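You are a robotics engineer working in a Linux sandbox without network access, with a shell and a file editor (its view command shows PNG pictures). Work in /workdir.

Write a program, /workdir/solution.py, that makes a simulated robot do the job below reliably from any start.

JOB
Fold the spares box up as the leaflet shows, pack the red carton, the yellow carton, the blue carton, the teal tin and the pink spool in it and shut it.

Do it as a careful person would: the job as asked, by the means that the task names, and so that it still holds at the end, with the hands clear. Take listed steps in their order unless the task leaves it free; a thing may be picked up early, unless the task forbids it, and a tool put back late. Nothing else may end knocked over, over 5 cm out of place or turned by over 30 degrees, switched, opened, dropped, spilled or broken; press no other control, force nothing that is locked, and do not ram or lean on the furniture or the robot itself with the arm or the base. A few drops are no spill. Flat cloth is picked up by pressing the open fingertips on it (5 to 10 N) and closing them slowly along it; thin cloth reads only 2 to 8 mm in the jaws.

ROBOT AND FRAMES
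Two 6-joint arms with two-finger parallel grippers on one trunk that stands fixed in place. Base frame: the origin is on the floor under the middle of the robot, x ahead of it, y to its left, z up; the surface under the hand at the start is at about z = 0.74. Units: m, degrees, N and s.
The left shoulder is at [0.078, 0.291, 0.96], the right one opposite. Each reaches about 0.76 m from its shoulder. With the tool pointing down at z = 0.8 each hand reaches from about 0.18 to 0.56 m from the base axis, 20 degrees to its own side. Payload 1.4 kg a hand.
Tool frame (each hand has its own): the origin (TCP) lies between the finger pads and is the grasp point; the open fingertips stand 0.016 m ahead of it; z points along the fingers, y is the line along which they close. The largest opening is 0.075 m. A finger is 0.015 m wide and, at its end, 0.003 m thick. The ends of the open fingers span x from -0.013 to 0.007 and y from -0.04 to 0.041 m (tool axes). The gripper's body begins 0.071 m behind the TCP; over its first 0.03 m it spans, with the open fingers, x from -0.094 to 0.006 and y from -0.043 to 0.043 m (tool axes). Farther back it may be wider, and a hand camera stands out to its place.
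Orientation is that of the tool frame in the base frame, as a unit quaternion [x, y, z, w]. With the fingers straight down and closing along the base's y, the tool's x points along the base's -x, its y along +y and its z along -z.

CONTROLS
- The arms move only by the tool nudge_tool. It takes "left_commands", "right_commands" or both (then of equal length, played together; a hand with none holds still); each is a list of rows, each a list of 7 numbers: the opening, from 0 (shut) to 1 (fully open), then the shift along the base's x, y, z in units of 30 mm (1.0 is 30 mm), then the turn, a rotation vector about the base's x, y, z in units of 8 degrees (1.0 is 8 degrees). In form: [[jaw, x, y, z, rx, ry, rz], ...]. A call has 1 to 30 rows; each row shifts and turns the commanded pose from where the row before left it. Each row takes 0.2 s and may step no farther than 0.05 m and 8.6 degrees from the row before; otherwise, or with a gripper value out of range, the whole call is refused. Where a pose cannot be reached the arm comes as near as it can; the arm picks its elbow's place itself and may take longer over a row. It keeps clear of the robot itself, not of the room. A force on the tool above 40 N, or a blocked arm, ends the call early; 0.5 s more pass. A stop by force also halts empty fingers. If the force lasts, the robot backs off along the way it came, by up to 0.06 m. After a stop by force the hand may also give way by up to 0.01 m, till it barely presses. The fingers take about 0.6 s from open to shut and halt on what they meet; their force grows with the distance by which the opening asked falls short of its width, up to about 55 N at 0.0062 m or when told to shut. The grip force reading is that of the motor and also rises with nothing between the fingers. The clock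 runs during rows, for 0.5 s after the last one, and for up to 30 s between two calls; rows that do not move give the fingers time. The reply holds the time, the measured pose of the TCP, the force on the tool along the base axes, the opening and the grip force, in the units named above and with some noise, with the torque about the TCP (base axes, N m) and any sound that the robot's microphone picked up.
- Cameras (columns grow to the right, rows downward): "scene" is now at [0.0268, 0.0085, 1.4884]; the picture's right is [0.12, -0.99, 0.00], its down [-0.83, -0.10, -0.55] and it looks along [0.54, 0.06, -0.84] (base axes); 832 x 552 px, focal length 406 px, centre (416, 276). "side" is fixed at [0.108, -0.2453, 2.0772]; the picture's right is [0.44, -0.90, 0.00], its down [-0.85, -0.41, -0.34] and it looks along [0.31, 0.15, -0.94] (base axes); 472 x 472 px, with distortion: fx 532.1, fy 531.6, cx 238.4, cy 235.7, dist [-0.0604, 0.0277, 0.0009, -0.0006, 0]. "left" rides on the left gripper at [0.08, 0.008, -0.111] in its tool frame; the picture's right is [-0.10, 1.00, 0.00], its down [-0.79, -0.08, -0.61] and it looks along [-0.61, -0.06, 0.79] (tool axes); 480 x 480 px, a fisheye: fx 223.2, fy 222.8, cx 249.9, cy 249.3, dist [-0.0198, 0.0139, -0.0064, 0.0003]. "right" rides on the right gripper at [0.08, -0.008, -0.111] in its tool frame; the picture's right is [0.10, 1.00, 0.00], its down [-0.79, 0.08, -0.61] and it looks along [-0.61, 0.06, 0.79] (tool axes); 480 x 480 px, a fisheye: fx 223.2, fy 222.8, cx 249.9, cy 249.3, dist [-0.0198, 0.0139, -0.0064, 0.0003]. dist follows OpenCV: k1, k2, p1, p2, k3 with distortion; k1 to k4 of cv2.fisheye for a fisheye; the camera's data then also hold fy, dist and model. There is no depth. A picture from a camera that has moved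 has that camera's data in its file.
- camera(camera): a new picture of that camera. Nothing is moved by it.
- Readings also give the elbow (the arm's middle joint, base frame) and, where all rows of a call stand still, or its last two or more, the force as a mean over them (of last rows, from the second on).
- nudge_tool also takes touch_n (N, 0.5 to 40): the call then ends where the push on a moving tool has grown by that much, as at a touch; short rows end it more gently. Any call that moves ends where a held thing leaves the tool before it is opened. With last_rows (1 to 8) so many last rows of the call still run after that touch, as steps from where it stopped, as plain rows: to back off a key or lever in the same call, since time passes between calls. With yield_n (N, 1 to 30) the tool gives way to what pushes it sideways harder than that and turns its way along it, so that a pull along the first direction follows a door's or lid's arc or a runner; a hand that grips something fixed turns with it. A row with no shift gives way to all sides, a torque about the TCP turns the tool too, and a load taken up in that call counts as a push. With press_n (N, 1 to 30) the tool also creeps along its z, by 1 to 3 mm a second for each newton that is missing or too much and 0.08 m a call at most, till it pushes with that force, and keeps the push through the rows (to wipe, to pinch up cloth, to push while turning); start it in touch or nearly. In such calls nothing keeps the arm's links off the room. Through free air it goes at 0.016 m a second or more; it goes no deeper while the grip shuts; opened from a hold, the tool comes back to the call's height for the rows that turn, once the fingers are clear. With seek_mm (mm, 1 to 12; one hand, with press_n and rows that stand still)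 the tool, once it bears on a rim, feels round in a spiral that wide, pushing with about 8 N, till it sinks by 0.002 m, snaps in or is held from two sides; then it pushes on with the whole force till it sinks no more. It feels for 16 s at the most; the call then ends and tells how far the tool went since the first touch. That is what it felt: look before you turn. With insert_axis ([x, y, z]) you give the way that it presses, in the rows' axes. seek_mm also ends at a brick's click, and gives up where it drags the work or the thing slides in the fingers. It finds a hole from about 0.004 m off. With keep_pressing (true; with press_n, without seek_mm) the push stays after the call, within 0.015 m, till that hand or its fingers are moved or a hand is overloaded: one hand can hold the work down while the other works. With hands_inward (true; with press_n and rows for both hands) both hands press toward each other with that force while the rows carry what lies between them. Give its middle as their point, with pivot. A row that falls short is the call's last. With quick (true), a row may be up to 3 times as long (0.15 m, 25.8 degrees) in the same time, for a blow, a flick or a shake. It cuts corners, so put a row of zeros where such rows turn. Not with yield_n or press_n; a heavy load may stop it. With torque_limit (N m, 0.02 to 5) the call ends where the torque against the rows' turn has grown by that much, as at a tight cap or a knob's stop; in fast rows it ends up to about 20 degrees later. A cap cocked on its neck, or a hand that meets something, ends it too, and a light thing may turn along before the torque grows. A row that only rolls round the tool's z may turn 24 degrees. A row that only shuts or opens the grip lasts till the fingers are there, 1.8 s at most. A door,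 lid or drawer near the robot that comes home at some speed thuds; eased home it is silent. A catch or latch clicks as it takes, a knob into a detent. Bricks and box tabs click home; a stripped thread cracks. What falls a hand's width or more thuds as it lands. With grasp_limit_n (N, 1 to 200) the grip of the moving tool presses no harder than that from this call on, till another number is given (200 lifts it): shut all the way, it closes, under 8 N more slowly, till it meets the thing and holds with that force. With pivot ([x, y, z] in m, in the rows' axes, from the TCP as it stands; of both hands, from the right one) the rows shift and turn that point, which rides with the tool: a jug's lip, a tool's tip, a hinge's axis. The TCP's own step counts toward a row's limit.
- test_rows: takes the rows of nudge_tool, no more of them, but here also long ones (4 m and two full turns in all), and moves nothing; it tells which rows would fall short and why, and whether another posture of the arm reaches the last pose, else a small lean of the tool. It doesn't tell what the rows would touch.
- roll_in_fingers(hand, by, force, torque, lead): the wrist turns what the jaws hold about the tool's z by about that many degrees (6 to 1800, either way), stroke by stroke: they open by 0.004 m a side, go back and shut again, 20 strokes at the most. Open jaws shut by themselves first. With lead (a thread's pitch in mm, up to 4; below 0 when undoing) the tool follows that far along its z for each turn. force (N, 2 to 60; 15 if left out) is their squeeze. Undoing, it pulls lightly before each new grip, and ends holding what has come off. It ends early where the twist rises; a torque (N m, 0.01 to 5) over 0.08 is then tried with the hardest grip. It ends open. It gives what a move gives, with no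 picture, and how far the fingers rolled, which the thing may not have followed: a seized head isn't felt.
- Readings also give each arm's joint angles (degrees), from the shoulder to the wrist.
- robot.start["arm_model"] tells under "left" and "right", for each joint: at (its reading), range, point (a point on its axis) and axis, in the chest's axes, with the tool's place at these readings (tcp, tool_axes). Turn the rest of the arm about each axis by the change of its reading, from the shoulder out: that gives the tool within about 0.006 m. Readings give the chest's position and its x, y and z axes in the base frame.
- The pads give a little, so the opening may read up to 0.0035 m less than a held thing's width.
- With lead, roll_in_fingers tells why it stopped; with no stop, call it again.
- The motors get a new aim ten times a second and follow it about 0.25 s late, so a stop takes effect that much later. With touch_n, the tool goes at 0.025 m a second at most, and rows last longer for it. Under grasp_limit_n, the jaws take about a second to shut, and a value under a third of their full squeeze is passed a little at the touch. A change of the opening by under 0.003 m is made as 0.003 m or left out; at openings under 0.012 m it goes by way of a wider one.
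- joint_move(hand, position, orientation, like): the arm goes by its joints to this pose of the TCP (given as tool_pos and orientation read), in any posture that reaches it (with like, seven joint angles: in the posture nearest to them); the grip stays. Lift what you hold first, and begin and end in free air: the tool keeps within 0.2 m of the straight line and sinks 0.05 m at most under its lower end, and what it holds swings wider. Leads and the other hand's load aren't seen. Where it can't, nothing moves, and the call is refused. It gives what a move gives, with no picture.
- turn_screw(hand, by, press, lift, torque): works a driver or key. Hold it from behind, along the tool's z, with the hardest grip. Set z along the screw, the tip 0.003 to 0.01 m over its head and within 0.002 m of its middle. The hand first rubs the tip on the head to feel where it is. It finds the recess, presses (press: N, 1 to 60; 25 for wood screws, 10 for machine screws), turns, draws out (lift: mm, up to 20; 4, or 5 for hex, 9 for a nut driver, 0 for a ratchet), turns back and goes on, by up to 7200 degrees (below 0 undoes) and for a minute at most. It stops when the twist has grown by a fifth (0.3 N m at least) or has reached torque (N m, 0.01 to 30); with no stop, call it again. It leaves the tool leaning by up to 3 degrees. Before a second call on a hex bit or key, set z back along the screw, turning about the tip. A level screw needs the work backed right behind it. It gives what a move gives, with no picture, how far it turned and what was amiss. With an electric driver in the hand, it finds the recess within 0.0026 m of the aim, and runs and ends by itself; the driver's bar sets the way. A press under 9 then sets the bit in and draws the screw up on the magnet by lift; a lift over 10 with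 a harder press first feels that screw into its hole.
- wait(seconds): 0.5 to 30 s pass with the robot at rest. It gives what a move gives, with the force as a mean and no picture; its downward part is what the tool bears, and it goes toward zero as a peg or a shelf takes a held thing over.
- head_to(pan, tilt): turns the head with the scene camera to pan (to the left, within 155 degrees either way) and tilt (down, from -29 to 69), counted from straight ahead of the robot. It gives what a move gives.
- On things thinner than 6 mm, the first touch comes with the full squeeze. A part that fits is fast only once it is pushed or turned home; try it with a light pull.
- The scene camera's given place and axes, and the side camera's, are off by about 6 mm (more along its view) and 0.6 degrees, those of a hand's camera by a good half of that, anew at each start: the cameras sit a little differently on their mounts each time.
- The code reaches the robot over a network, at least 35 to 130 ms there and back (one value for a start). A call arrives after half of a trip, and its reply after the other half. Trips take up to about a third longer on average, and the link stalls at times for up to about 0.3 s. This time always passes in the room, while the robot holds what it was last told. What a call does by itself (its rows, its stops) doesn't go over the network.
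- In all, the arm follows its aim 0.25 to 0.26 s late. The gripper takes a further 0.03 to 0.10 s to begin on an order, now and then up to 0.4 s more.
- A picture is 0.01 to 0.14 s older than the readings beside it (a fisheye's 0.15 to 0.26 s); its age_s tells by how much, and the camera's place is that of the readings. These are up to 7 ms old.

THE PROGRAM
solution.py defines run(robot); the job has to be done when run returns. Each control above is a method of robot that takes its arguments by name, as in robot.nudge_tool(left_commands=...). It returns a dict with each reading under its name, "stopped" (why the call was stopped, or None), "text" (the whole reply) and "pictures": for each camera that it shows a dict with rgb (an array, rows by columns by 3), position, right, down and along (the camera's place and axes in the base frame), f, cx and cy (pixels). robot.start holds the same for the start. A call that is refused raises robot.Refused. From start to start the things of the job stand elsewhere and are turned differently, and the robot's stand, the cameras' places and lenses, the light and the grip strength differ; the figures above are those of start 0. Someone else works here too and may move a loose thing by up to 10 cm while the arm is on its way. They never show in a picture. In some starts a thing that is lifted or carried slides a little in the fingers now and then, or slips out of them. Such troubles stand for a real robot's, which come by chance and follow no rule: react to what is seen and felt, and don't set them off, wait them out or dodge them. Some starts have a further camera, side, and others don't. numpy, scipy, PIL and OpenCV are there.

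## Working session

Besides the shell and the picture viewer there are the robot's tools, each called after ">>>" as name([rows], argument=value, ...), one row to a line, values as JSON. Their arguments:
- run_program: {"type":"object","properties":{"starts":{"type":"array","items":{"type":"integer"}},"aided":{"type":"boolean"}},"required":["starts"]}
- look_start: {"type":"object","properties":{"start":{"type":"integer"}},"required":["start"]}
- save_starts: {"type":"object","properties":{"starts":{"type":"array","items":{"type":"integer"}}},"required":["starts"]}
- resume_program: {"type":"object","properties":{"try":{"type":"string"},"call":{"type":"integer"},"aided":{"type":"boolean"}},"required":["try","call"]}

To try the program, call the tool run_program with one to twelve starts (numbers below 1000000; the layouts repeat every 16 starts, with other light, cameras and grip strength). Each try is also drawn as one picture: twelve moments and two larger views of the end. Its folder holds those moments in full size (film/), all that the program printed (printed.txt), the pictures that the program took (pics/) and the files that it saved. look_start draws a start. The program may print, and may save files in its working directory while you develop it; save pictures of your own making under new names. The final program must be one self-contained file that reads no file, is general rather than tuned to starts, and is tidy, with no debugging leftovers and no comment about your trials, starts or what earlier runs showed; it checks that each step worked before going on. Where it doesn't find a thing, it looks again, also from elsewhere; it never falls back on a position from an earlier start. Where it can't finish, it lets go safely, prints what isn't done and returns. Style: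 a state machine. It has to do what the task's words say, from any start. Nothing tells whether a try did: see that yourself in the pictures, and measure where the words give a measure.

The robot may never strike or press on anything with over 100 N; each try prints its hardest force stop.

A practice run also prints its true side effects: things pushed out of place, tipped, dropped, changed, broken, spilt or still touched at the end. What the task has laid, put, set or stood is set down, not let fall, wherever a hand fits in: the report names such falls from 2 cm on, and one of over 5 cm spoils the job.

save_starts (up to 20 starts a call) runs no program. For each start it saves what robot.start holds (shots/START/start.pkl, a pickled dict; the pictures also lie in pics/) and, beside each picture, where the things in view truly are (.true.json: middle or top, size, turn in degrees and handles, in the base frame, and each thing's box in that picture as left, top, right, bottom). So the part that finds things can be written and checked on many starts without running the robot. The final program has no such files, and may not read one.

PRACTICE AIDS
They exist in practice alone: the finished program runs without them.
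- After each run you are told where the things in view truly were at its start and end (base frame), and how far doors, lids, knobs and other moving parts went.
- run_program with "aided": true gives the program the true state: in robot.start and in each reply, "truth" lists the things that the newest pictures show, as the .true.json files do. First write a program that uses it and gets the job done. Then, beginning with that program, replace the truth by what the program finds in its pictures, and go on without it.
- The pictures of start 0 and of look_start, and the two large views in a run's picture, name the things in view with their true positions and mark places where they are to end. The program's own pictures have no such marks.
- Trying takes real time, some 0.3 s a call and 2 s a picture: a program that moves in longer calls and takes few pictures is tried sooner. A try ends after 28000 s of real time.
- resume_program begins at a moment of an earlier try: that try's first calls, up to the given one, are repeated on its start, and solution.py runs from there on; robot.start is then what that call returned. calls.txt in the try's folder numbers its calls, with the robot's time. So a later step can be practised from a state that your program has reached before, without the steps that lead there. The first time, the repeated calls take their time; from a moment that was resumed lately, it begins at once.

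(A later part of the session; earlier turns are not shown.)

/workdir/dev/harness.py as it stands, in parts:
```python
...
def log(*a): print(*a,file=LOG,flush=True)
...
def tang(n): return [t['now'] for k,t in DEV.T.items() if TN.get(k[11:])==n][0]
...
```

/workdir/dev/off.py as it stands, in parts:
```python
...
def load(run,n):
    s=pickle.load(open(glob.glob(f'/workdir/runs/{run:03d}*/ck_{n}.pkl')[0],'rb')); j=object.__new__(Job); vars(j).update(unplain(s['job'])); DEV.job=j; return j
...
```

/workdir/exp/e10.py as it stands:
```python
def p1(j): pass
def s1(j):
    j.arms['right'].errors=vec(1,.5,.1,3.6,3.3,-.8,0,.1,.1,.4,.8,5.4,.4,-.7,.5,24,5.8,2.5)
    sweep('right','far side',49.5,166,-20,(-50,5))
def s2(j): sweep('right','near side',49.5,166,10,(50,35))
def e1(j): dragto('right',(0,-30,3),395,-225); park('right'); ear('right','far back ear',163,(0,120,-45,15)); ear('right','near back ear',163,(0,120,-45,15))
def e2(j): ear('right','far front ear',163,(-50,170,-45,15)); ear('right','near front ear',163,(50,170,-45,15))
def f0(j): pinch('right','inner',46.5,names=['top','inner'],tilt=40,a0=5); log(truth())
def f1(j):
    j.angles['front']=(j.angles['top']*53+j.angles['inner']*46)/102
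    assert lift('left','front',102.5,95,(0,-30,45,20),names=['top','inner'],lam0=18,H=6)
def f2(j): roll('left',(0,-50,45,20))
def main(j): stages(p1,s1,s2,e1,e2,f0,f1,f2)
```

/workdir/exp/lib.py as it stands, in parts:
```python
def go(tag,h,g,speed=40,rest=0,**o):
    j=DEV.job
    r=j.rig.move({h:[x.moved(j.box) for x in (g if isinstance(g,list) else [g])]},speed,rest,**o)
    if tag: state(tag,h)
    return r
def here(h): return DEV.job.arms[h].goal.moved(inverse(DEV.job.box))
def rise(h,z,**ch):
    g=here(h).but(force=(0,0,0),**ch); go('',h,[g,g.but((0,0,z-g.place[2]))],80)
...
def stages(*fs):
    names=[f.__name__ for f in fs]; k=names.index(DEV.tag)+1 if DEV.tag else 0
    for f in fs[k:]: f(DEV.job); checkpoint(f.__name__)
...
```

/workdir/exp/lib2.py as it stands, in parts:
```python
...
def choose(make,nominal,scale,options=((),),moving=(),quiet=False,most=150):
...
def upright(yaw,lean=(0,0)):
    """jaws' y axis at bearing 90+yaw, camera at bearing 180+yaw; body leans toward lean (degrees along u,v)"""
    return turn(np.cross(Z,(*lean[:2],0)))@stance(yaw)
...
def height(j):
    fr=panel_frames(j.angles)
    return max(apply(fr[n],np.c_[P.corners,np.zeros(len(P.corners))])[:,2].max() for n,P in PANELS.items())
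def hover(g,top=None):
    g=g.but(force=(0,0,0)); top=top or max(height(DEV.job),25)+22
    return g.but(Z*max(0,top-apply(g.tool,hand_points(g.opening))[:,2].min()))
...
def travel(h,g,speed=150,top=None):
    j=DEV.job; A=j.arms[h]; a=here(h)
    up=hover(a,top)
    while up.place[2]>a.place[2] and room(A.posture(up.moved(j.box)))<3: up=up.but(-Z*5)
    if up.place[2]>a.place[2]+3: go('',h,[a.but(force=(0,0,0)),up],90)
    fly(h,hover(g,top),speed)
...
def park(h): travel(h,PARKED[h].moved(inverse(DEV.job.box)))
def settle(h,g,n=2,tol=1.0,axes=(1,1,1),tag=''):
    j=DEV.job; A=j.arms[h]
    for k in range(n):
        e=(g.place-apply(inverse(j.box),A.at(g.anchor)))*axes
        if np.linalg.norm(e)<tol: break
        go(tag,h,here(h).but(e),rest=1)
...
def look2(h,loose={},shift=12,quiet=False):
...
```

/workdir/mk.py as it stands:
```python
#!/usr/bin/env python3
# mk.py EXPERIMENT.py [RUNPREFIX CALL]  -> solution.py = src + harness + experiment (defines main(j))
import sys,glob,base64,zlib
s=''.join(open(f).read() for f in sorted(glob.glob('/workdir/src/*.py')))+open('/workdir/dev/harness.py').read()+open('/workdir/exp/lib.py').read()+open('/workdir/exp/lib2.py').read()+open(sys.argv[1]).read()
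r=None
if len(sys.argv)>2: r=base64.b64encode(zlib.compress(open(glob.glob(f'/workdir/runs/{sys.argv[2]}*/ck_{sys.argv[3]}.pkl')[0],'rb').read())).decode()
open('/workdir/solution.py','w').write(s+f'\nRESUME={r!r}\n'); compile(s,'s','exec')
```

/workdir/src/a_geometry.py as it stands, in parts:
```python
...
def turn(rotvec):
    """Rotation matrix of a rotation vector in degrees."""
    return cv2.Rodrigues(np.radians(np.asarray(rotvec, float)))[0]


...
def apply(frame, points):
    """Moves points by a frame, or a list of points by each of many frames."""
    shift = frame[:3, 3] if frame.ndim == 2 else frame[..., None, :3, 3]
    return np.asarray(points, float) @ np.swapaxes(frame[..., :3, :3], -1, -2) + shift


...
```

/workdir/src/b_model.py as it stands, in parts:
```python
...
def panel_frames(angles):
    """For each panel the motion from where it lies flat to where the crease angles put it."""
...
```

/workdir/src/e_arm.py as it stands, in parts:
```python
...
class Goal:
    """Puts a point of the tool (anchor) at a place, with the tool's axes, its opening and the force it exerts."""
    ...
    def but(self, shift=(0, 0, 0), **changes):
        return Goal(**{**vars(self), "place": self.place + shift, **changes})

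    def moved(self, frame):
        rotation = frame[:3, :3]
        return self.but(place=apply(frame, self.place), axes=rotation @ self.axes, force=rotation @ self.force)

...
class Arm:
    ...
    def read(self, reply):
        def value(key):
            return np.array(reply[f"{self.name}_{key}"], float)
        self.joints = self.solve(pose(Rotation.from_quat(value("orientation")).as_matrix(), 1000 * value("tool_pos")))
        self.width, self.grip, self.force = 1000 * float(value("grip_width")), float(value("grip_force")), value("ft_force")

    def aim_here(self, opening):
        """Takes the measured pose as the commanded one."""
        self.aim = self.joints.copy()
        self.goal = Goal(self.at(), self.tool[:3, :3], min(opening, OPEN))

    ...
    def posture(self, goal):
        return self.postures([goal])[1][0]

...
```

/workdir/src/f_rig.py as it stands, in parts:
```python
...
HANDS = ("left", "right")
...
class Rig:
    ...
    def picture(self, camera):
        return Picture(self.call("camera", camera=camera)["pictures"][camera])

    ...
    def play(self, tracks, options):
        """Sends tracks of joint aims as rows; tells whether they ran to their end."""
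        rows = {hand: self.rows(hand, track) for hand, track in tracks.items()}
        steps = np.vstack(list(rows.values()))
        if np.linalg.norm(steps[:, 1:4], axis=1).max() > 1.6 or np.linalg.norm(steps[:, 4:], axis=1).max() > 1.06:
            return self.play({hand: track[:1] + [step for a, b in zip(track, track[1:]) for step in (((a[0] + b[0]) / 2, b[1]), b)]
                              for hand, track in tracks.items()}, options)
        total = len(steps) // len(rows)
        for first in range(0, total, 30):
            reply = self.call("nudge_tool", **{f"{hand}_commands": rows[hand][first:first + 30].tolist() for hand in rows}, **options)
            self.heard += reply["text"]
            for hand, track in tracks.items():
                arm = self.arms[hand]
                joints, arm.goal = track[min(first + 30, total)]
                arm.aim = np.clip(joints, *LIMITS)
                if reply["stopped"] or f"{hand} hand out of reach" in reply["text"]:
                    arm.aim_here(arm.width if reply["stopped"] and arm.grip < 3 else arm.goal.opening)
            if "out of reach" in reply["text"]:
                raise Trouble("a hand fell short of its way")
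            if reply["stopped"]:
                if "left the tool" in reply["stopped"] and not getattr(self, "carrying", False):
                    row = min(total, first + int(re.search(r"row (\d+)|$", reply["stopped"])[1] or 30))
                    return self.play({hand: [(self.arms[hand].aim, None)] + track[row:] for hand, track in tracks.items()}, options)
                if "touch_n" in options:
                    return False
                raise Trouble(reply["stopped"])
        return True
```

View /tmp/a.png

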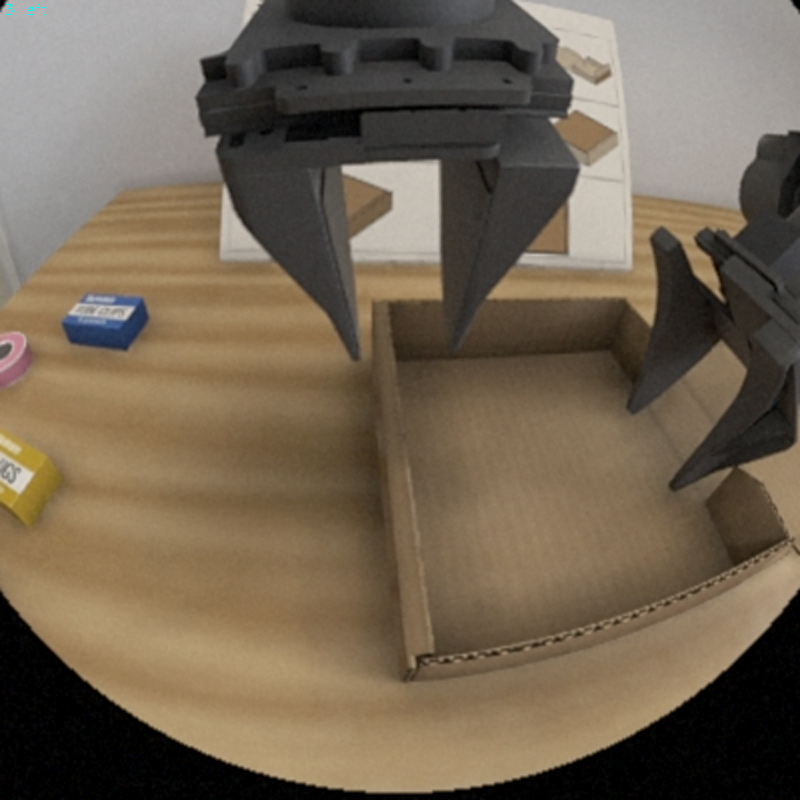

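```bash
cd /workdir
sed -i '$d' exp/e10.py && cat >> exp/e10.py <<'E'
def tab():
    a={n:tang(n) for n in ('front','top','inner')}; log('    tab',a,apply(panel_frames(a)['inner'],(0,197,1.5)))
def f3(j):
    h='left'
    def G(lam,z,w,F=(0,0,0)): return Goal((0,93-w/2-(w>15)*4,z),turn(-X*lam)@upright(0,-19*X),w,force=F)
    travel(h,G(0,60,60)); look2(h,{'top':5,'inner':5},8); tab()
    go('down',h,[G(0,60,60),G(-3,9,60)],50,rest=1); tab()
    go('sq',h,[G(-7,8,12),G(-7,8,10).but(opening=0)],30,rest=5); tab()
    go('open',h,G(-3,8,30),rest=2); tab(); rise(h,75)
    g=Goal((0,87,53),upright(0,-19*X),0)
    go('',h,g.but(Z*15),60,rest=2); go('',h,g)
    for N in (10,20,30): go(f'press{N}',h,g.but(force=-Z*N),rest=2); tab()
    rise(h,110); look2(h,{'top':5,'inner':5},5); tab()
def main(j): stages(p1,s1,s2,e1,e2,f0,f1,f2,f3)
E
./mk.py exp/e10.py 046 289
```

```text
(no output)
```

>>> resume_program(try="046_start11", call=289, aided=true)

```text
start 11: the program ran to its end; ended at 720 s after 0 calls; force stops 0; side effects: none; picture: runs/047_start11/film.png
truly, at the start (base frame, m): spares box middle [0.439, -0.161, 0.741], turned -179.0 degrees; red carton middle [0.283, 0.11, 0.751], turned -91.0 degrees; spares box inside top [0.439, -0.163, 0.743], turned -179.0 degrees; yellow carton middle [0.372, 0.09, 0.751], turned -105.0 degrees; blue carton middle [0.527, 0.086, 0.751], turned -97.0 degrees; teal tin middle [0.365, 0.164, 0.751], turned -97.0 degrees; pink spool middle [0.477, 0.172, 0.748], turned -100.0 degrees; spares box right side middle [0.313, -0.163, 0.741], turned to 0.0 degrees (shut 90.0, open 0.0); spares box right back ear middle [0.316, -0.279, 0.741], turned to 0.0 degrees (shut 90.0, open 0.0); spares box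 right front ear middle [0.311, -0.046, 0.741], turned to -0.0 degrees (shut 90.0, open 0.0); spares box back wall middle [0.442, -0.277, 0.741], turned to -0.0 degrees (shut 90.0, open 0.0); spares box front wall middle [0.437, -0.045, 0.741], turned to -0.0 degrees (shut 90.0, open 0.0); spares box wall top middle [0.437, -0.017, 0.741], turned to -0.0 degrees (shut 90.0, open 0.0); spares box inner wall middle [0.436, 0.011, 0.741], turned to 0.0 degrees (shut 90.0, open 0.0); spares box left side middle [0.566, -0.159, 0.741], turned to 0.0 degrees (shut 90.0, open 0.0); spares box left back ear middle [0.568, -0.274, 0.741], turned to 0.0 degrees (shut 90.0, open 0.0)
truly, at the end (base frame, m): spares box middle [0.398, -0.218, 0.741], turned -179.0 degrees; red carton middle [0.283, 0.11, 0.751], turned -91.0 degrees; spares box inside top [0.398, -0.22, 0.743], turned -179.0 degrees; yellow carton middle [0.372, 0.09, 0.751], turned -105.0 degrees; blue carton middle [0.527, 0.086, 0.751], turned -97.0 degrees; teal tin middle [0.365, 0.164, 0.751], turned -97.0 degrees; pink spool middle [0.477, 0.172, 0.748], turned -100.0 degrees; spares box right lid wing middle [0.286, -0.451, 0.742], turned to 0.0 degrees (shut 90.0, open 0.0); spares box lid flap middle [0.404, -0.552, 0.742], turned to 0.0 degrees (shut 90.0, open 0.0); spares box lid middle [0.402, -0.445, 0.741], turned to -0.0 degrees (shut 90.0, open 0.0); spares box right back ear middle [0.326, -0.309, 0.766], turned to 86.3 degrees (shut 90.0, open 0.0); spares box back wall middle [0.4, -0.334, 0.741], turned to 0.0 degrees (shut 90.0, open 0.0); spares box left lid wing middle [0.518, -0.447, 0.742], turned to 0.0 degrees (shut 90.0, open 0.0); spares box left back ear middle [0.474, -0.307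, 0.766], turned to 86.2 degrees (shut 90.0, open 0.0); spares box right side middle [0.297, -0.22, 0.766], turned to 90.0 degrees (shut 90.0, open 0.0)
truly, parts that move: spares box right side turns from 90 (shut) to 0 (open) degrees: 0 at the start, 0 to 90 on the way, 90 at the end; spares box right back ear turns from 90 (shut) to 0 (open) degrees: 0 at the start, 0 to 86.3 on the way, 86.3 at the end; spares box right front ear turns from 90 (shut) to 0 (open) degrees: -0 at the start, -0 to 92.1 on the way, 89.6 at the end; spares box back wall turns from 90 (shut) to 0 (open) degrees: -0 at the start, -0.1 to 0.2 on the way, 0 at the end; spares box front wall turns from 90 (shut) to 0 (open) degrees: -0 at the start, -0 to 90.5 on the way, 89.7 at the end; spares box wall top turns from 90 (shut) to 0 (open) degrees: -0 at the start, -0 to 97.9 on the way, 69.8 at the end; spares box inner wall turns from 90 (shut) to 0 (open) degrees: 0 at the start, 0 to 108.5 on the way, 107.8 at the end; spares box left side turns from 90 (shut) to 0 (open) degrees: 0 at the start, 0 to 90 on the way, 89.9 at the end
```

```bash
cd /workdir && ./lg
```

```text
== 047_start11
  route left 0 -114 -117
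move:683 < fly:978 < travel:967 < f3:1173 < stages:867 < main:1181 Trouble("the left hand can't reach its place")
```

```bash
cd /workdir && cat > dev/t17.py <<'E'
exec(open('/workdir/dev/off.py').read())
j=load(46,289); A=j.arms['left']; print(j.box, j.angles, height(j))
g=Goal((0,59,60),upright(0,-19*X),60); print(A.posture(g.moved(j.box)), hover(g).place, A.aim, A.errors)
E
python3 dev/t17.py
```

```text
[[   1.     0.     0.   401. ]
 [  -0.     1.     0.  -216.9]
 [   0.     0.     1.   740. ]
 [   0.     0.     0.     1. ]] {'front': 89.8, 'top': 69.7, 'inner': 108.4, 'back': 0.0, 'lid': 0.0, 'flap': 0.0, 'near side': 90.0, 'near front ear': 84.3, 'near back ear': 86.5, 'near wing': 0.0, 'far side': 90.0, 'far front ear': 84.8, 'far back ear': 86.2, 'far wing': 0.0} 54.35616142792059
[-55.4  79.3  -7.5  97.7 -16.  -52.3] [ 0.  59.  77.8] [ 32.1  -3.8 115.8  54.3  -0.5   3.2] [ 0.7  0.4  0.4 -1.6  1.2 -0.5  0.5  0.2 -0.3  0.   3.3 -4.4  0.3 -0.4 -0.   0.7  2.5  3.4]
```

```bash
cd /workdir && sed -i "s/    h='left'/    h='right'/; s/upright(0,-19\*X)/upright(0,-10*X)/g" exp/e10.py && ./mk.py exp/e10.py 046 289
```

```text
(no output)
```

>>> resume_program(try="046_start11", call=289, aided=true)

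```text
start 11: the program ran to its end; ended at 745 s after 15 calls; force stops 0; side effects: none; picture: runs/048_start11/film.png
truly, at the start (base frame, m): spares box middle [0.439, -0.161, 0.741], turned -179.0 degrees; red carton middle [0.283, 0.11, 0.751], turned -91.0 degrees; spares box inside top [0.439, -0.163, 0.743], turned -179.0 degrees; yellow carton middle [0.372, 0.09, 0.751], turned -105.0 degrees; blue carton middle [0.527, 0.086, 0.751], turned -97.0 degrees; teal tin middle [0.365, 0.164, 0.751], turned -97.0 degrees; pink spool middle [0.477, 0.172, 0.748], turned -100.0 degrees; spares box right side middle [0.313, -0.163, 0.741], turned to 0.0 degrees (shut 90.0, open 0.0); spares box right back ear middle [0.316, -0.279, 0.741], turned to 0.0 degrees (shut 90.0, open 0.0); spares box right front ear middle [0.311, -0.046, 0.741], turned to -0.0 degrees (shut 90.0, open 0.0); spares box back wall middle [0.442, -0.277, 0.741], turned to -0.0 degrees (shut 90.0, open 0.0); spares box front wall middle [0.437, -0.045, 0.741], turned to -0.0 degrees (shut 90.0, open 0.0); spares box wall top middle [0.437, -0.017, 0.741], turned to -0.0 degrees (shut 90.0, open 0.0); spares box inner wall middle [0.436, 0.011, 0.741], turned to 0.0 degrees (shut 90.0, open 0.0); spares box left side middle [0.566, -0.159, 0.741], turned to 0.0 degrees (shut 90.0, open 0.0); spares box left back ear middle [0.568, -0.274, 0.741], turned to 0.0 degrees (shut 90.0, open 0.0)
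truly, at the end (base frame, m): spares box middle [0.399, -0.218, 0.741], turned -179.0 degrees; red carton middle [0.283, 0.11, 0.751], turned -91.0 degrees; spares box inside top [0.399, -0.22, 0.743], turned -179.0 degrees; yellow carton middle [0.372, 0.09, 0.751], turned -105.0 degrees; blue carton middle [0.527, 0.086, 0.751], turned -97.0 degrees; teal tin middle [0.365, 0.164, 0.751], turned -97.0 degrees; pink spool middle [0.477, 0.172, 0.748], turned -100.0 degrees; spares box wall top middle [0.397, -0.13, 0.792], turned to 70.1 degrees (shut 90.0, open 0.0); spares box inner wall middle [0.397, -0.134, 0.769], turned to 107.3 degrees (shut 90.0, open 0.0); spares box front wall middle [0.397, -0.126, 0.766], turned to 89.7 degrees (shut 90.0, open 0.0); spares box right front ear middle [0.325, -0.131, 0.766], turned to 89.6 degrees (shut 90.0, open 0.0); spares box left side middle [0.5, -0.217, 0.766], turned to 89.9 degrees (shut 90.0, open 0.0); spares box right side middle [0.297, -0.22, 0.766], turned to 90.0 degrees (shut 90.0, open 0.0); spares box left back ear middle [0.474, -0.307, 0.766], turned to 86.0 degrees (shut 90.0, open 0.0); spares box right back ear middle [0.326, -0.309, 0.766], turned to 86.2 degrees (shut 90.0, open 0.0); spares box back wall middle [0.401, -0.334, 0.742], turned to 0.0 degrees (shut 90.0, open 0.0)
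truly, parts that move: spares box right side turns from 90 (shut) to 0 (open) degrees: 0 at the start, 0 to 90 on the way, 90 at the end; spares box right back ear turns from 90 (shut) to 0 (open) degrees: 0 at the start, 0 to 86.3 on the way, 86.2 at the end; spares box right front ear turns from 90 (shut) to 0 (open) degrees: -0 at the start, -0 to 89.6 on the way, 89.6 at the end; spares box back wall turns from 90 (shut) to 0 (open) degrees: -0 at the start, -0.1 to -0 on the way, 0 at the end; spares box front wall turns from 90 (shut) to 0 (open) degrees: -0 at the start, -0 to 89.7 on the way, 89.7 at the end; spares box wall top turns from 90 (shut) to 0 (open) degrees: -0 at the start, -0 to 70.1 on the way, 70.1 at the end; spares box inner wall turns from 90 (shut) to 0 (open) degrees: 0 at the start, 0 to 107.8 on the way, 107.3 at the end; spares box left side turns from 90 (shut) to 0 (open) degrees: 0 at the start, 0 to 89.9 on the way, 89.9 at the end
```

```bash
cd /workdir && ./lg
```

```text
== 048_start11
  look 1 88 0.88 [1 9 1 0 0 0] WT 68(70) IW 108(108)
    tab {'front': 89.7, 'top': 69.8, 'inner': 107.8} [ 0.  82.9  3.5]
293 down R[41.4 66.8 58. ] F[-1 0 0] w59.0 g0 FW=90 IW=108 BEf=86 Sf=90 BEn=86 FEn=90 Sn=90 WT=70 box[398 -218 0] 1
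    tab {'front': 89.7, 'top': 69.8, 'inner': 107.8} [ 0.  82.9  3.5]
294 sq R[41.8 93.5 56.1] F[-1 -1 1] w0.0 g41 FW=90 IW=107 BEf=86 Sf=90 BEn=86 FEn=90 Sn=90 WT=70 box[399 -215 0] 1
    tab {'front': 89.7, 'top': 70.1, 'inner': 107.4} [ 0.  82.8  3.5]
295 open R[41.3 82.1 56.1] F[0 0 0] w30.4 g0 FW=90 IW=107 BEf=86 Sf=90 BEn=86 FEn=90 Sn=90 WT=70 box[399 -218 0] 1
    tab {'front': 89.7, 'top': 70.1, 'inner': 107.3} [ 0.  82.7  3.5]
299 press10 R[20.9 82.1 80.6] F[1 0 0] w0.0 g43 FW=90 IW=107 BEf=86 Sf=90 BEn=86 FEn=90 Sn=90 WT=70 box[399 -218 0] 1
    tab {'front': 89.7, 'top': 70.1, 'inner': 107.3} [ 0.  82.7  3.5]
300 press20 R[ 0.1 68.7 62.1] F[0 0 0] w0.0 g43 FW=90 IW=107 BEf=86 Sf=90 BEn=86 FEn=90 Sn=90 WT=70 box[399 -218 0] 1
    tab {'front': 89.7, 'top': 70.1, 'inner': 107.3} [ 0.  82.7  3.5]
301 press30 R[-22.   53.9  45.2] F[0 0 0] w0.0 g43 FW=90 IW=107 BEf=86 Sf=90 BEn=86 FEn=90 Sn=90 WT=70 box[399 -218 0] 1
    tab {'front': 89.7, 'top': 70.1, 'inner': 107.3} [ 0.  82.7  3.5]
  look 3 65 0.79 [0 1 1 0 0 -1] WT 68(70) IW 106(107)
    tab {'front': 89.7, 'top': 70.1, 'inner': 107.3} [ 0.  82.7  3.5]
CHECKPOINT 304 f3 t=745
```

```bash
cd /workdir && python3 - <<'E'
s=open('src/f_rig.py').read()
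s=s.replace('''            if "out of reach" in reply["text"]:
''','''            for hand in set(HANDS) - set(tracks) if reply["stopped"] else ():
                idle = self.arms[hand]
                self.play({hand: [(idle.joints, None), (idle.aim, idle.goal)]}, {})
            if "out of reach" in reply["text"]:
''')
open('src/f_rig.py','w').write(s)
E
sed -i "s/    h='right'/    h='right'; j.arms[h].aim_here(75)/" exp/e10.py && ./mk.py exp/e10.py 046 289
```

```text
(no output)
```

>>> resume_program(try="046_start11", call=289, aided=true)

```text
start 11: the program ran to its end; ended at 745 s after 15 calls; force stops 0; side effects: spares front is still touched; spares inner is still touched; picture: runs/049_start11/film.png
truly, at the start (base frame, m): spares box middle [0.439, -0.161, 0.741], turned -179.0 degrees; red carton middle [0.283, 0.11, 0.751], turned -91.0 degrees; spares box inside top [0.439, -0.163, 0.743], turned -179.0 degrees; yellow carton middle [0.372, 0.09, 0.751], turned -105.0 degrees; blue carton middle [0.527, 0.086, 0.751], turned -97.0 degrees; teal tin middle [0.365, 0.164, 0.751], turned -97.0 degrees; pink spool middle [0.477, 0.172, 0.748], turned -100.0 degrees; spares box right side middle [0.313, -0.163, 0.741], turned to 0.0 degrees (shut 90.0, open 0.0); spares box right back ear middle [0.316, -0.279, 0.741], turned to 0.0 degrees (shut 90.0, open 0.0); spares box right front ear middle [0.311, -0.046, 0.741], turned to -0.0 degrees (shut 90.0, open 0.0); spares box back wall middle [0.442, -0.277, 0.741], turned to -0.0 degrees (shut 90.0, open 0.0); spares box front wall middle [0.437, -0.045, 0.741], turned to -0.0 degrees (shut 90.0, open 0.0); spares box wall top middle [0.437, -0.017, 0.741], turned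 to -0.0 degrees (shut 90.0, open 0.0); spares box inner wall middle [0.436, 0.011, 0.741], turned to 0.0 degrees (shut 90.0, open 0.0); spares box left side middle [0.566, -0.159, 0.741], turned to 0.0 degrees (shut 90.0, open 0.0); spares box left back ear middle [0.568, -0.274, 0.741], turned to 0.0 degrees (shut 90.0, open 0.0)
truly, at the end (base frame, m): spares box middle [0.398, -0.218, 0.833], turned -180.0 degrees; red carton middle [0.283, 0.11, 0.751], turned -91.0 degrees; spares box inside top [0.398, -0.22, 0.835], turned -180.0 degrees; yellow carton middle [0.372, 0.09, 0.751], turned -105.0 degrees; blue carton middle [0.527, 0.086, 0.751], turned -97.0 degrees; teal tin middle [0.365, 0.164, 0.751], turned -97.0 degrees; pink spool middle [0.477, 0.172, 0.748], turned -100.0 degrees; spares box inner wall middle [0.395, -0.133, 0.861], turned to 110.9 degrees (shut 90.0, open 0.0); spares box front wall middle [0.395, -0.127, 0.858], turned to 90.0 degrees (shut 90.0, open 0.0); spares box wall top middle [0.393, -0.13, 0.884], turned to 69.2 degrees (shut 90.0, open 0.0); spares box right front ear middle [0.324, -0.13, 0.851], turned to 89.6 degrees (shut 90.0, open 0.0); spares box left side middle [0.497, -0.218, 0.868], turned to 89.9 degrees (shut 90.0, open 0.0); spares box right side middle [0.295, -0.219, 0.848], turned to 90.0 degrees (shut 90.0, open 0.0); spares box left back ear middle [0.47, -0.309, 0.865], turned to 85.5 degrees (shut 90.0, open 0.0); spares box right back ear middle [0.322, -0.309, 0.851], turned to 85.8 degrees (shut 90.0, open 0.0); spares box back wall middle [0.398, -0.335, 0.832], turned to -2.0 degrees (shut 90.0, open 0.0)
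truly, parts that move: spares box right side turns from 90 (shut) to 0 (open) degrees: 0 at the start, 0 to 90 on the way, 90 at the end; spares box right back ear turns from 90 (shut) to 0 (open) degrees: 0 at the start, 0 to 86.3 on the way, 85.8 at the end; spares box right front ear turns from 90 (shut) to 0 (open) degrees: -0 at the start, -0 to 89.9 on the way, 89.6 at the end; spares box back wall turns from 90 (shut) to 0 (open) degrees: -0 at the start, -2 to 1.7 on the way, -2 at the end; spares box front wall turns from 90 (shut) to 0 (open) degrees: -0 at the start, -0 to 90.5 on the way, 90 at the end; spares box wall top turns from 90 (shut) to 0 (open) degrees: -0 at the start, -0 to 69.9 on the way, 69.2 at the end; spares box inner wall turns from 90 (shut) to 0 (open) degrees: 0 at the start, 0 to 112.5 on the way, 110.9 at the end; spares box left side turns from 90 (shut) to 0 (open) degrees: 0 at the start, 0 to 90 on the way, 89.9 at the end
```

```bash
cd /workdir && ./lg
```

```text
== 049_start11
  look 1 90 0.74 [1 9 0 0 0 0] WT 70(70) IW 108(108)
    tab {'front': 89.7, 'top': 69.8, 'inner': 107.8} [ 0.  82.9  3.5]
293 down R[ 1.7 66.4 17. ] F[-1 1 1] w59.0 g0 FW=90 IW=108 BEf=86 Sf=90 BEn=86 FEn=90 Sn=90 WT=70 box[397 -231 0] -1
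    tab {'front': 89.7, 'top': 69.9, 'inner': 107.5} [ 0.  82.7  3.5]
294 sq R[-0.9 77.9 13.3] F[0 0 5] w8.9 g56 FW=90 IW=112 BEf=86 Sf=90 BEn=86 FEn=90 Sn=90 WT=68 box[397 -230 2] -1 tilt1
    tab {'front': 90.5, 'top': 67.5, 'inner': 112.5} [ 0.  85.   3.6]
295 open R[-0.1 74.9 11.9] F[0 0 1] w30.2 g1 FW=88 IW=87 BEf=86 Sf=90 BEn=86 FEn=90 Sn=90 WT=70 box[397 -223 0] -1
    tab {'front': 87.7, 'top': 69.7, 'inner': 86.8} [ 0.  65.5  8.6]
299 press10 R[-20.2  76.8  34.5] F[0 -1 -1] w8.4 g56 BW=-2 FW=90 IW=111 BEf=86 Sf=90 BEn=86 FEn=90 Sn=90 WT=69 box[378 -230 24] 0 tilt4
    tab {'front': 90.0, 'top': 68.8, 'inner': 111.3} [ 0.  85.1  3.5]
300 press20 R[-31.5  68.9  23.9] F[0 0 4] w8.4 g56 BW=-2 FW=90 IW=111 BEf=86 Sf=90 BEn=86 FEn=90 Sn=90 WT=69 box[368 -236 16] 0 tilt7
    tab {'front': 90.0, 'top': 68.8, 'inner': 111.3} [ 0.  85.1  3.5]
301 press30 R[-35.4  65.7  14.4] F[2 2 8] w8.4 g56 BW=-2 FW=90 IW=111 BEf=86 Sf=90 BEn=86 FEn=90 Sn=90 WT=69 box[369 -239 8] 1 tilt5
    tab {'front': 90.0, 'top': 69.1, 'inner': 111.0} [ 0.  85.   3.5]
  look 3 20 0.22 [0 -1 -1 0 0 0] WT 70(69) IW 111(111)
    tab {'front': 90.0, 'top': 69.2, 'inner': 110.9} [ 0.  85.   3.5]
CHECKPOINT 304 f3 t=745
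```

```bash
cd /workdir && python3 - <<'E'
s=open('exp/e10.py').read()
a=s.index("    go('open',h,G(-3,8,30)"); b=s.index("    rise(h,110); look2(h,{'top':5")
s=s[:a]+'''    for lim in (30,20,13,8):
        go(f'lim{lim}',h,G(-7,8,10,(0,0,-10)).but(opening=0),rest=4,grasp_limit_n=lim); tab()
    go('open',h,G(-3,8,30),rest=2,grasp_limit_n=200); tab()
'''+s[b:]
s=s.replace("93-w/2-(w>15)*4","93-w/2+(w>15)*12")
open('exp/e10.py','w').write(s)
E
./mk.py exp/e10.py 046 289
```

```text
(no output)
```

>>> resume_program(try="046_start11", call=289, aided=true)

```text
start 11: the program ran to its end; ended at 742 s after 13 calls; force stops 0; side effects: none; picture: runs/050_start11/film.png
truly, at the start (base frame, m): spares box middle [0.439, -0.161, 0.741], turned -179.0 degrees; red carton middle [0.283, 0.11, 0.751], turned -91.0 degrees; spares box inside top [0.439, -0.163, 0.743], turned -179.0 degrees; yellow carton middle [0.372, 0.09, 0.751], turned -105.0 degrees; blue carton middle [0.527, 0.086, 0.751], turned -97.0 degrees; teal tin middle [0.365, 0.164, 0.751], turned -97.0 degrees; pink spool middle [0.477, 0.172, 0.748], turned -100.0 degrees; spares box right side middle [0.313, -0.163, 0.741], turned to 0.0 degrees (shut 90.0, open 0.0); spares box right back ear middle [0.316, -0.279, 0.741], turned to 0.0 degrees (shut 90.0, open 0.0); spares box right front ear middle [0.311, -0.046, 0.741], turned to -0.0 degrees (shut 90.0, open 0.0); spares box back wall middle [0.442, -0.277, 0.741], turned to -0.0 degrees (shut 90.0, open 0.0); spares box front wall middle [0.437, -0.045, 0.741], turned to -0.0 degrees (shut 90.0, open 0.0); spares box wall top middle [0.437, -0.017, 0.741], turned to -0.0 degrees (shut 90.0, open 0.0); spares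 box inner wall middle [0.436, 0.011, 0.741], turned to 0.0 degrees (shut 90.0, open 0.0); spares box left side middle [0.566, -0.159, 0.741], turned to 0.0 degrees (shut 90.0, open 0.0); spares box left back ear middle [0.568, -0.274, 0.741], turned to 0.0 degrees (shut 90.0, open 0.0)
truly, at the end (base frame, m): spares box middle [0.396, -0.225, 0.742], turned 180.0 degrees; red carton middle [0.283, 0.11, 0.751], turned -91.0 degrees; spares box inside top [0.396, -0.226, 0.743], turned 180.0 degrees; yellow carton middle [0.372, 0.09, 0.751], turned -105.0 degrees; blue carton middle [0.527, 0.086, 0.751], turned -97.0 degrees; teal tin middle [0.365, 0.164, 0.751], turned -97.0 degrees; pink spool middle [0.477, 0.172, 0.748], turned -100.0 degrees; spares box wall top middle [0.397, -0.136, 0.792], turned to 69.9 degrees (shut 90.0, open 0.0); spares box inner wall middle [0.397, -0.141, 0.769], turned to 105.4 degrees (shut 90.0, open 0.0); spares box front wall middle [0.397, -0.133, 0.766], turned to 89.5 degrees (shut 90.0, open 0.0); spares box left side middle [0.497, -0.225, 0.766], turned to 89.9 degrees (shut 90.0, open 0.0); spares box right side middle [0.294, -0.224, 0.766], turned to 90.0 degrees (shut 90.0, open 0.0); spares box left back ear middle [0.469, -0.315, 0.766], turned to 85.8 degrees (shut 90.0, open 0.0); spares box right back ear middle [0.321, -0.314, 0.766], turned to 86.0 degrees (shut 90.0, open 0.0); spares box back wall middle [0.395, -0.341, 0.741], turned to -0.0 degrees (shut 90.0, open 0.0); box leaflet middle [0.721, -0.204, 0.873], turned -93.0 degrees
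truly, parts that move: spares box right side turns from 90 (shut) to 0 (open) degrees: 0 at the start, 0 to 90 on the way, 90 at the end; spares box right back ear turns from 90 (shut) to 0 (open) degrees: 0 at the start, 0 to 86.3 on the way, 86 at the end; spares box right front ear turns from 90 (shut) to 0 (open) degrees: -0 at the start, -0 to 90 on the way, 89.6 at the end; spares box back wall turns from 90 (shut) to 0 (open) degrees: -0 at the start, -0 to 1.1 on the way, -0 at the end; spares box front wall turns from 90 (shut) to 0 (open) degrees: -0 at the start, -0 to 90.5 on the way, 89.5 at the end; spares box wall top turns from 90 (shut) to 0 (open) degrees: -0 at the start, -0 to 69.9 on the way, 69.9 at the end; spares box inner wall turns from 90 (shut) to 0 (open) degrees: 0 at the start, 0 to 112.2 on the way, 105.4 at the end; spares box left side turns from 90 (shut) to 0 (open) degrees: 0 at the start, 0 to 89.9 on the way, 89.9 at the end
```

```bash
cd /workdir && ./lg
```

```text
== 050_start11
  look 1 90 0.85 [1 9 0 0 0 0] WT 69(70) IW 108(108)
    tab {'front': 89.7, 'top': 69.8, 'inner': 107.8} [ 0.  82.9  3.5]
293 down R[-0.1 75.  13.4] F[-1 0 1] w59.0 g0 FW=90 IW=108 BEf=86 Sf=90 BEn=86 FEn=90 Sn=90 WT=70 box[398 -218 0] 1
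    tab {'front': 89.7, 'top': 69.8, 'inner': 107.8} [ 0.  82.9  3.5]
294 sq R[ 0.2 81.2 14.3] F[1 0 5] w8.9 g56 BW=1 FW=90 IW=112 BEf=86 Sf=90 BEn=86 FEn=90 Sn=90 WT=68 box[397 -225 2] 0 tilt1
    tab {'front': 90.5, 'top': 67.8, 'inner': 112.2} [ 0.  85.   3.6]
295 lim30 R[-1.2 79.   9.3] F[0 1 10] w9.4 g30 FW=90 IW=111 BEf=86 Sf=90 BEn=86 FEn=90 Sn=90 WT=69 box[397 -226 0] 0
    tab {'front': 90.5, 'top': 68.8, 'inner': 111.3} [ 0.  85.   3.5]
296 lim20 R[-1.1 79.   9.3] F[0 1 10] w9.4 g23 FW=90 IW=111 BEf=86 Sf=90 BEn=86 FEn=90 Sn=90 WT=69 box[397 -226 0] 0
    tab {'front': 90.5, 'top': 68.8, 'inner': 111.2} [ 0.  85.   3.5]
297 lim13 R[-1.2 79.   9.2] F[1 1 8] w9.5 g12 FW=90 IW=111 BEf=86 Sf=90 BEn=86 FEn=90 Sn=90 WT=69 box[397 -226 0] 0
    tab {'front': 90.5, 'top': 69.3, 'inner': 110.7} [ 0.  84.9  3.4]
298 lim8 R[-1.2 79.   9.2] F[1 0 8] w9.5 g13 FW=90 IW=110 BEf=86 Sf=90 BEn=86 FEn=90 Sn=90 WT=70 box[397 -226 0] 0
    tab {'front': 90.5, 'top': 69.6, 'inner': 110.4} [ 0.  84.9  3.4]
299 open R[-0.2 89.6 10.8] F[-1 -2 0] w29.8 g0 FW=90 IW=107 BEf=86 Sf=90 BEn=86 FEn=90 Sn=90 WT=70 box[396 -225 0] 0
    tab {'front': 89.7, 'top': 69.9, 'inner': 106.7} [ 0.  82.   3.5]
  look 3 75 0.79 [-1 -5 -5 0 0 -1] WT 69(70) IW 105(105)
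    tab {'front': 89.5, 'top': 69.9, 'inner': 105.4} [ 0.  80.9  3.7]
CHECKPOINT 302 f3 t=742
```

```bash
cd /workdir && python3 - <<'E'
s=open('exp/e10.py').read()
a=s.index("def f3(j):"); b=s.index("def main")
s=s[:a]+'''def f3(j):
    h='right'; j.arms[h].aim_here(75); got=[]
    def G(lam,z,w,F=(0,0,0)): return Goal((got[0],93-w/2+(w>15)*12,z),turn(-X*lam)@upright(0,-got[1]*X),w,force=F)
    def seating(u,lean,hu,yaw,lu,lv):
        got[:]=u,lean
        return {h:[G(-7,8,10),G(0,8,60)],'left':[Goal((hu,86,53),upright(yaw,(lu,lv)),0,force=-Z*25)]}
    P=choose(seating,(40,10,-70,-30,-10,15),(25,15,10,50,15,15),moving=['front','near side'])['left'][0]
    travel(h,G(0,60,60)); look2(h,{'top':5,'inner':5},8); tab()
    go('down',h,[G(0,60,60),G(-3,9,60)],50,rest=1); tab()
    go('sq',h,[G(-7,8,12),G(-7,8,10,(0,0,-8)).but(opening=0)],30,rest=5); tab()
    go('lim',h,here(h),rest=4,grasp_limit_n=13); tab(); look2(h,{},8)
    travel('left',P); g=P.but(force=(0,0,0)); go('','left',g.but(Z*10),rest=2); settle('left',g.but(Z*10)); g=here('left').but(-Z*10); go('','left',g)
    for N in (10,20,30): go(f'press{N}','left',g.but(force=-Z*N),rest=2); j.rig.picture('scene'); tab()
    for w in (0,12.5,0): go(f'w{w}',h,here(h).but(opening=w),rest=4,grasp_limit_n=200); tab()
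    go('open',h,G(-3,8,30),rest=2,grasp_limit_n=200); tab(); rise('left',100); park('left')
    rise(h,110); look2(h,{'top':5,'inner':5},5); tab()
'''+s[b:]
open('exp/e10.py','w').write(s)
E
./mk.py exp/e10.py 046 289
```

```text
(no output)
```

>>> resume_program(try="046_start11", call=289, aided=true)

```text
start 11: the program ran to its end; ended at 739 s after 9 calls; force stops 0; side effects: spares front is still touched; spares inner is still touched; picture: runs/051_start11/film.png
truly, at the start (base frame, m): spares box middle [0.439, -0.161, 0.741], turned -179.0 degrees; red carton middle [0.283, 0.11, 0.751], turned -91.0 degrees; spares box inside top [0.439, -0.163, 0.743], turned -179.0 degrees; yellow carton middle [0.372, 0.09, 0.751], turned -105.0 degrees; blue carton middle [0.527, 0.086, 0.751], turned -97.0 degrees; teal tin middle [0.365, 0.164, 0.751], turned -97.0 degrees; pink spool middle [0.477, 0.172, 0.748], turned -100.0 degrees; spares box right side middle [0.313, -0.163, 0.741], turned to 0.0 degrees (shut 90.0, open 0.0); spares box right back ear middle [0.316, -0.279, 0.741], turned to 0.0 degrees (shut 90.0, open 0.0); spares box right front ear middle [0.311, -0.046, 0.741], turned to -0.0 degrees (shut 90.0, open 0.0); spares box back wall middle [0.442, -0.277, 0.741], turned to -0.0 degrees (shut 90.0, open 0.0); spares box front wall middle [0.437, -0.045, 0.741], turned to -0.0 degrees (shut 90.0, open 0.0); spares box wall top middle [0.437, -0.017, 0.741], turned to -0.0 degrees (shut 90.0, open 0.0); spares box inner wall middle [0.436, 0.011, 0.741], turned to 0.0 degrees (shut 90.0, open 0.0); spares box left side middle [0.566, -0.159, 0.741], turned to 0.0 degrees (shut 90.0, open 0.0); spares box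 left back ear middle [0.568, -0.274, 0.741], turned to 0.0 degrees (shut 90.0, open 0.0)
truly, at the end (base frame, m): spares box middle [0.397, -0.224, 0.741], turned 180.0 degrees; red carton middle [0.283, 0.11, 0.751], turned -91.0 degrees; spares box inside top [0.397, -0.226, 0.743], turned 180.0 degrees; yellow carton middle [0.372, 0.09, 0.751], turned -105.0 degrees; blue carton middle [0.527, 0.086, 0.751], turned -97.0 degrees; teal tin middle [0.365, 0.164, 0.751], turned -97.0 degrees; pink spool middle [0.477, 0.172, 0.748], turned -100.0 degrees; spares box front wall middle [0.398, -0.133, 0.766], turned to 90.5 degrees (shut 90.0, open 0.0); spares box inner wall middle [0.398, -0.139, 0.768], turned to 107.9 degrees (shut 90.0, open 0.0); spares box wall top middle [0.398, -0.136, 0.792], turned to 72.3 degrees (shut 90.0, open 0.0); spares box left side middle [0.499, -0.224, 0.766], turned to 89.9 degrees (shut 90.0, open 0.0); spares box right side middle [0.296, -0.224, 0.766], turned to 90.0 degrees (shut 90.0, open 0.0); spares box left back ear middle [0.471, -0.314, 0.766], turned to 86.0 degrees (shut 90.0, open 0.0); spares box right back ear middle [0.323, -0.314, 0.766], turned to 86.2 degrees (shut 90.0, open 0.0); spares box back wall middle [0.397, -0.34, 0.741], turned to 0.0 degrees (shut 90.0, open 0.0); box leaflet middle [0.721, -0.204, 0.873], turned -93.0 degrees
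truly, parts that move: spares box right side turns from 90 (shut) to 0 (open) degrees: 0 at the start, 0 to 90 on the way, 90 at the end; spares box right back ear turns from 90 (shut) to 0 (open) degrees: 0 at the start, 0 to 86.3 on the way, 86.2 at the end; spares box right front ear turns from 90 (shut) to 0 (open) degrees: -0 at the start, -0 to -0 on the way, -0 at the end; spares box back wall turns from 90 (shut) to 0 (open) degrees: -0 at the start, -0 to -0 on the way, 0 at the end; spares box front wall turns from 90 (shut) to 0 (open) degrees: -0 at the start, -0 to 90.5 on the way, 90.5 at the end; spares box wall top turns from 90 (shut) to 0 (open) degrees: -0 at the start, -0 to 72.3 on the way, 72.3 at the end; spares box inner wall turns from 90 (shut) to 0 (open) degrees: 0 at the start, 0 to 108.8 on the way, 107.9 at the end; spares box left side turns from 90 (shut) to 0 (open) degrees: 0 at the start, 0 to 89.9 on the way, 89.9 at the end
```

```bash
cd /workdir && ./lg
```

```text
== 051_start11
  plan seating 93.5 () [47 8 -68 -5 -6 31] {'rcard': 4.8, 'ldeck': 3.4, 'arms0': 8.8, 'arms1': 0.9}
  look 1 65 0.73 [2 7 1 0 0 0] WT 64(70) IW 111(108)
    tab {'front': 89.7, 'top': 69.8, 'inner': 107.8} [ 0.  82.9  3.5]
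293 down R[46.5 74.8 12.8] F[-2 0 1] w59.0 g0 FW=90 IW=108 BEf=86 Sf=90 BEn=86 Sn=90 WT=70 box[398 -218 0] 1
    tab {'front': 89.7, 'top': 69.8, 'inner': 107.8} [ 0.  82.9  3.5]
294 sq R[46.6 79.6  9.4] F[0 1 9] w9.1 g44 FW=90 IW=109 BEf=86 Sf=90 BEn=86 Sn=90 WT=71 box[397 -224 0] 0
    tab {'front': 90.5, 'top': 71.4, 'inner': 108.8} [ 0.  85.   3.2]
295 lim R[46.5 79.8  9.4] F[0 -1 6] w9.5 g14 FW=90 IW=108 BEf=86 Sf=90 BEn=86 Sn=90 WT=72 box[397 -224 0] 0
    tab {'front': 90.5, 'top': 71.6, 'inner': 108.5} [ 0.  84.9  3.2]
  look 3 35 0.71 [-1 0 -6 0 0 0] 
  route left 0 -43 -46
   ! 298 ['left hand out of reach, approached as far as the arm can: row 23 (row 23: the arm would meet the other arm; short by 0.015 m and 1.0 degrees)']
play:722 < play:825 < move:693 < fly:981 < travel:970 < f3:1184 < stages:870 < main:1189 Trouble('a hand fell short of its way')
```

```bash
cd /workdir && python3 - <<'E'
s=open('exp/e10.py').read()
a=s.index("def f3(j):"); b=s.index("def main")
s=s[:a]+'''def f3(j):
    h='right'; j.arms[h].aim_here(75)
    def G(lam,z,w,F=(0,0,0)): return Goal((0,96-w/2+(w>15)*12,z),turn(-X*lam)@upright(0,-8*X),w,force=F)
    travel(h,G(0,60,60)); look2(h,{'top':5,'inner':5},8); tab()
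    go('down',h,[G(0,60,60),G(-3,12,60)],50,rest=1); tab()
    go('sq',h,[G(-7,12,12),G(-7,12,10,(0,0,-8)).but(opening=0)],30,rest=5); tab()
    go('25',h,G(-7,12,10,(0,0,-25)).but(opening=0),30,rest=2); tab()
    for lim in (20,13,8): go(f'lim{lim}',h,G(-7,8,10,(0,0,-25)).but(opening=0),rest=4,grasp_limit_n=lim); tab()
    go('open',h,G(-3,8,30),rest=2,grasp_limit_n=200); tab(); rise(h,85)
    g=Goal((0,86,53),upright(90,-8*X),0)
    def pressing(yaw,l): return {h:[g.but(axes=upright(yaw,-l*X),force=-25*Z)]}
    g=choose(pressing,(8,),(10,),((90,),(-90,)),['front'])[h][0].but(force=(0,0,0))
    go('',h,g.but(Z*20,opening=30),90,rest=2); look2(h,{},8); go('',h,g.but(Z*12),rest=3); settle(h,g.but(Z*12)); g=here(h).but(-Z*12); go('',h,g)
    for N in (10,20,30): go(f'press{N}',h,g.but(force=-Z*N),rest=2); tab()
    rise(h,110,opening=60); look2(h,{'top':5,'inner':5},5); tab(); park(h)
'''+s[b:]
open('exp/e10.py','w').write(s)
E
./mk.py exp/e10.py 046 289
```

```text
(no output)
```

>>> resume_program(try="046_start11", call=289, aided=true)

```text
start 11: the program ran to its end; ended at 769 s after 25 calls; force stops 0; side effects: none; picture: runs/052_start11/film.png
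truly, at the start (base frame, m): spares box middle [0.439, -0.161, 0.741], turned -179.0 degrees; red carton middle [0.283, 0.11, 0.751], turned -91.0 degrees; spares box inside top [0.439, -0.163, 0.743], turned -179.0 degrees; yellow carton middle [0.372, 0.09, 0.751], turned -105.0 degrees; blue carton middle [0.527, 0.086, 0.751], turned -97.0 degrees; teal tin middle [0.365, 0.164, 0.751], turned -97.0 degrees; pink spool middle [0.477, 0.172, 0.748], turned -100.0 degrees; spares box right side middle [0.313, -0.163, 0.741], turned to 0.0 degrees (shut 90.0, open 0.0); spares box right back ear middle [0.316, -0.279, 0.741], turned to 0.0 degrees (shut 90.0, open 0.0); spares box right front ear middle [0.311, -0.046, 0.741], turned to -0.0 degrees (shut 90.0, open 0.0); spares box back wall middle [0.442, -0.277, 0.741], turned to -0.0 degrees (shut 90.0, open 0.0); spares box front wall middle [0.437, -0.045, 0.741], turned to -0.0 degrees (shut 90.0, open 0.0); spares box wall top middle [0.437, -0.017, 0.741], turned to -0.0 degrees (shut 90.0, open 0.0); spares box inner wall middle [0.436, 0.011, 0.741], turned to 0.0 degrees (shut 90.0, open 0.0); spares box left side middle [0.566, -0.159, 0.741], turned to 0.0 degrees (shut 90.0, open 0.0); spares box left back ear middle [0.568, -0.274, 0.741], turned to 0.0 degrees (shut 90.0, open 0.0)
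truly, at the end (base frame, m): spares box middle [0.382, -0.224, 0.742], turned -179.0 degrees; red carton middle [0.283, 0.11, 0.751], turned -91.0 degrees; spares box inside top [0.382, -0.226, 0.743], turned -179.0 degrees; yellow carton middle [0.372, 0.09, 0.751], turned -105.0 degrees; blue carton middle [0.527, 0.086, 0.751], turned -97.0 degrees; teal tin middle [0.365, 0.164, 0.751], turned -97.0 degrees; pink spool middle [0.477, 0.172, 0.748], turned -100.0 degrees; spares box right lid wing middle [0.271, -0.457, 0.742], turned to 0.0 degrees (shut 90.0, open 0.0); spares box lid flap middle [0.39, -0.558, 0.742], turned to 0.0 degrees (shut 90.0, open 0.0); spares box lid middle [0.387, -0.451, 0.741], turned to 0.0 degrees (shut 90.0, open 0.0); spares box right back ear middle [0.31, -0.316, 0.766], turned to 86.1 degrees (shut 90.0, open 0.0); spares box back wall middle [0.385, -0.34, 0.742], turned to -0.0 degrees (shut 90.0, open 0.0); spares box left lid wing middle [0.504, -0.452, 0.742], turned to 0.0 degrees (shut 90.0, open 0.0); spares box right side middle [0.281, -0.226, 0.766], turned to 90.0 degrees (shut 90.0, open 0.0); spares box left back ear middle [0.458, -0.312, 0.766], turned to 85.9 degrees (shut 90.0, open 0.0)
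truly, parts that move: spares box right side turns from 90 (shut) to 0 (open) degrees: 0 at the start, 0 to 90 on the way, 90 at the end; spares box right back ear turns from 90 (shut) to 0 (open) degrees: 0 at the start, 0 to 86.3 on the way, 86.1 at the end; spares box right front ear turns from 90 (shut) to 0 (open) degrees: -0 at the start, -0 to 90 on the way, 89.6 at the end; spares box back wall turns from 90 (shut) to 0 (open) degrees: -0 at the start, -0 to -0 on the way, -0 at the end; spares box front wall turns from 90 (shut) to 0 (open) degrees: -0 at the start, -0 to 90.5 on the way, 89.4 at the end; spares box wall top turns from 90 (shut) to 0 (open) degrees: -0 at the start, -0 to 90.4 on the way, 90.4 at the end; spares box inner wall turns from 90 (shut) to 0 (open) degrees: 0 at the start, 0 to 111.5 on the way, 88.8 at the end; spares box left side turns from 90 (shut) to 0 (open) degrees: 0 at the start, 0 to 90 on the way, 90 at the end
```

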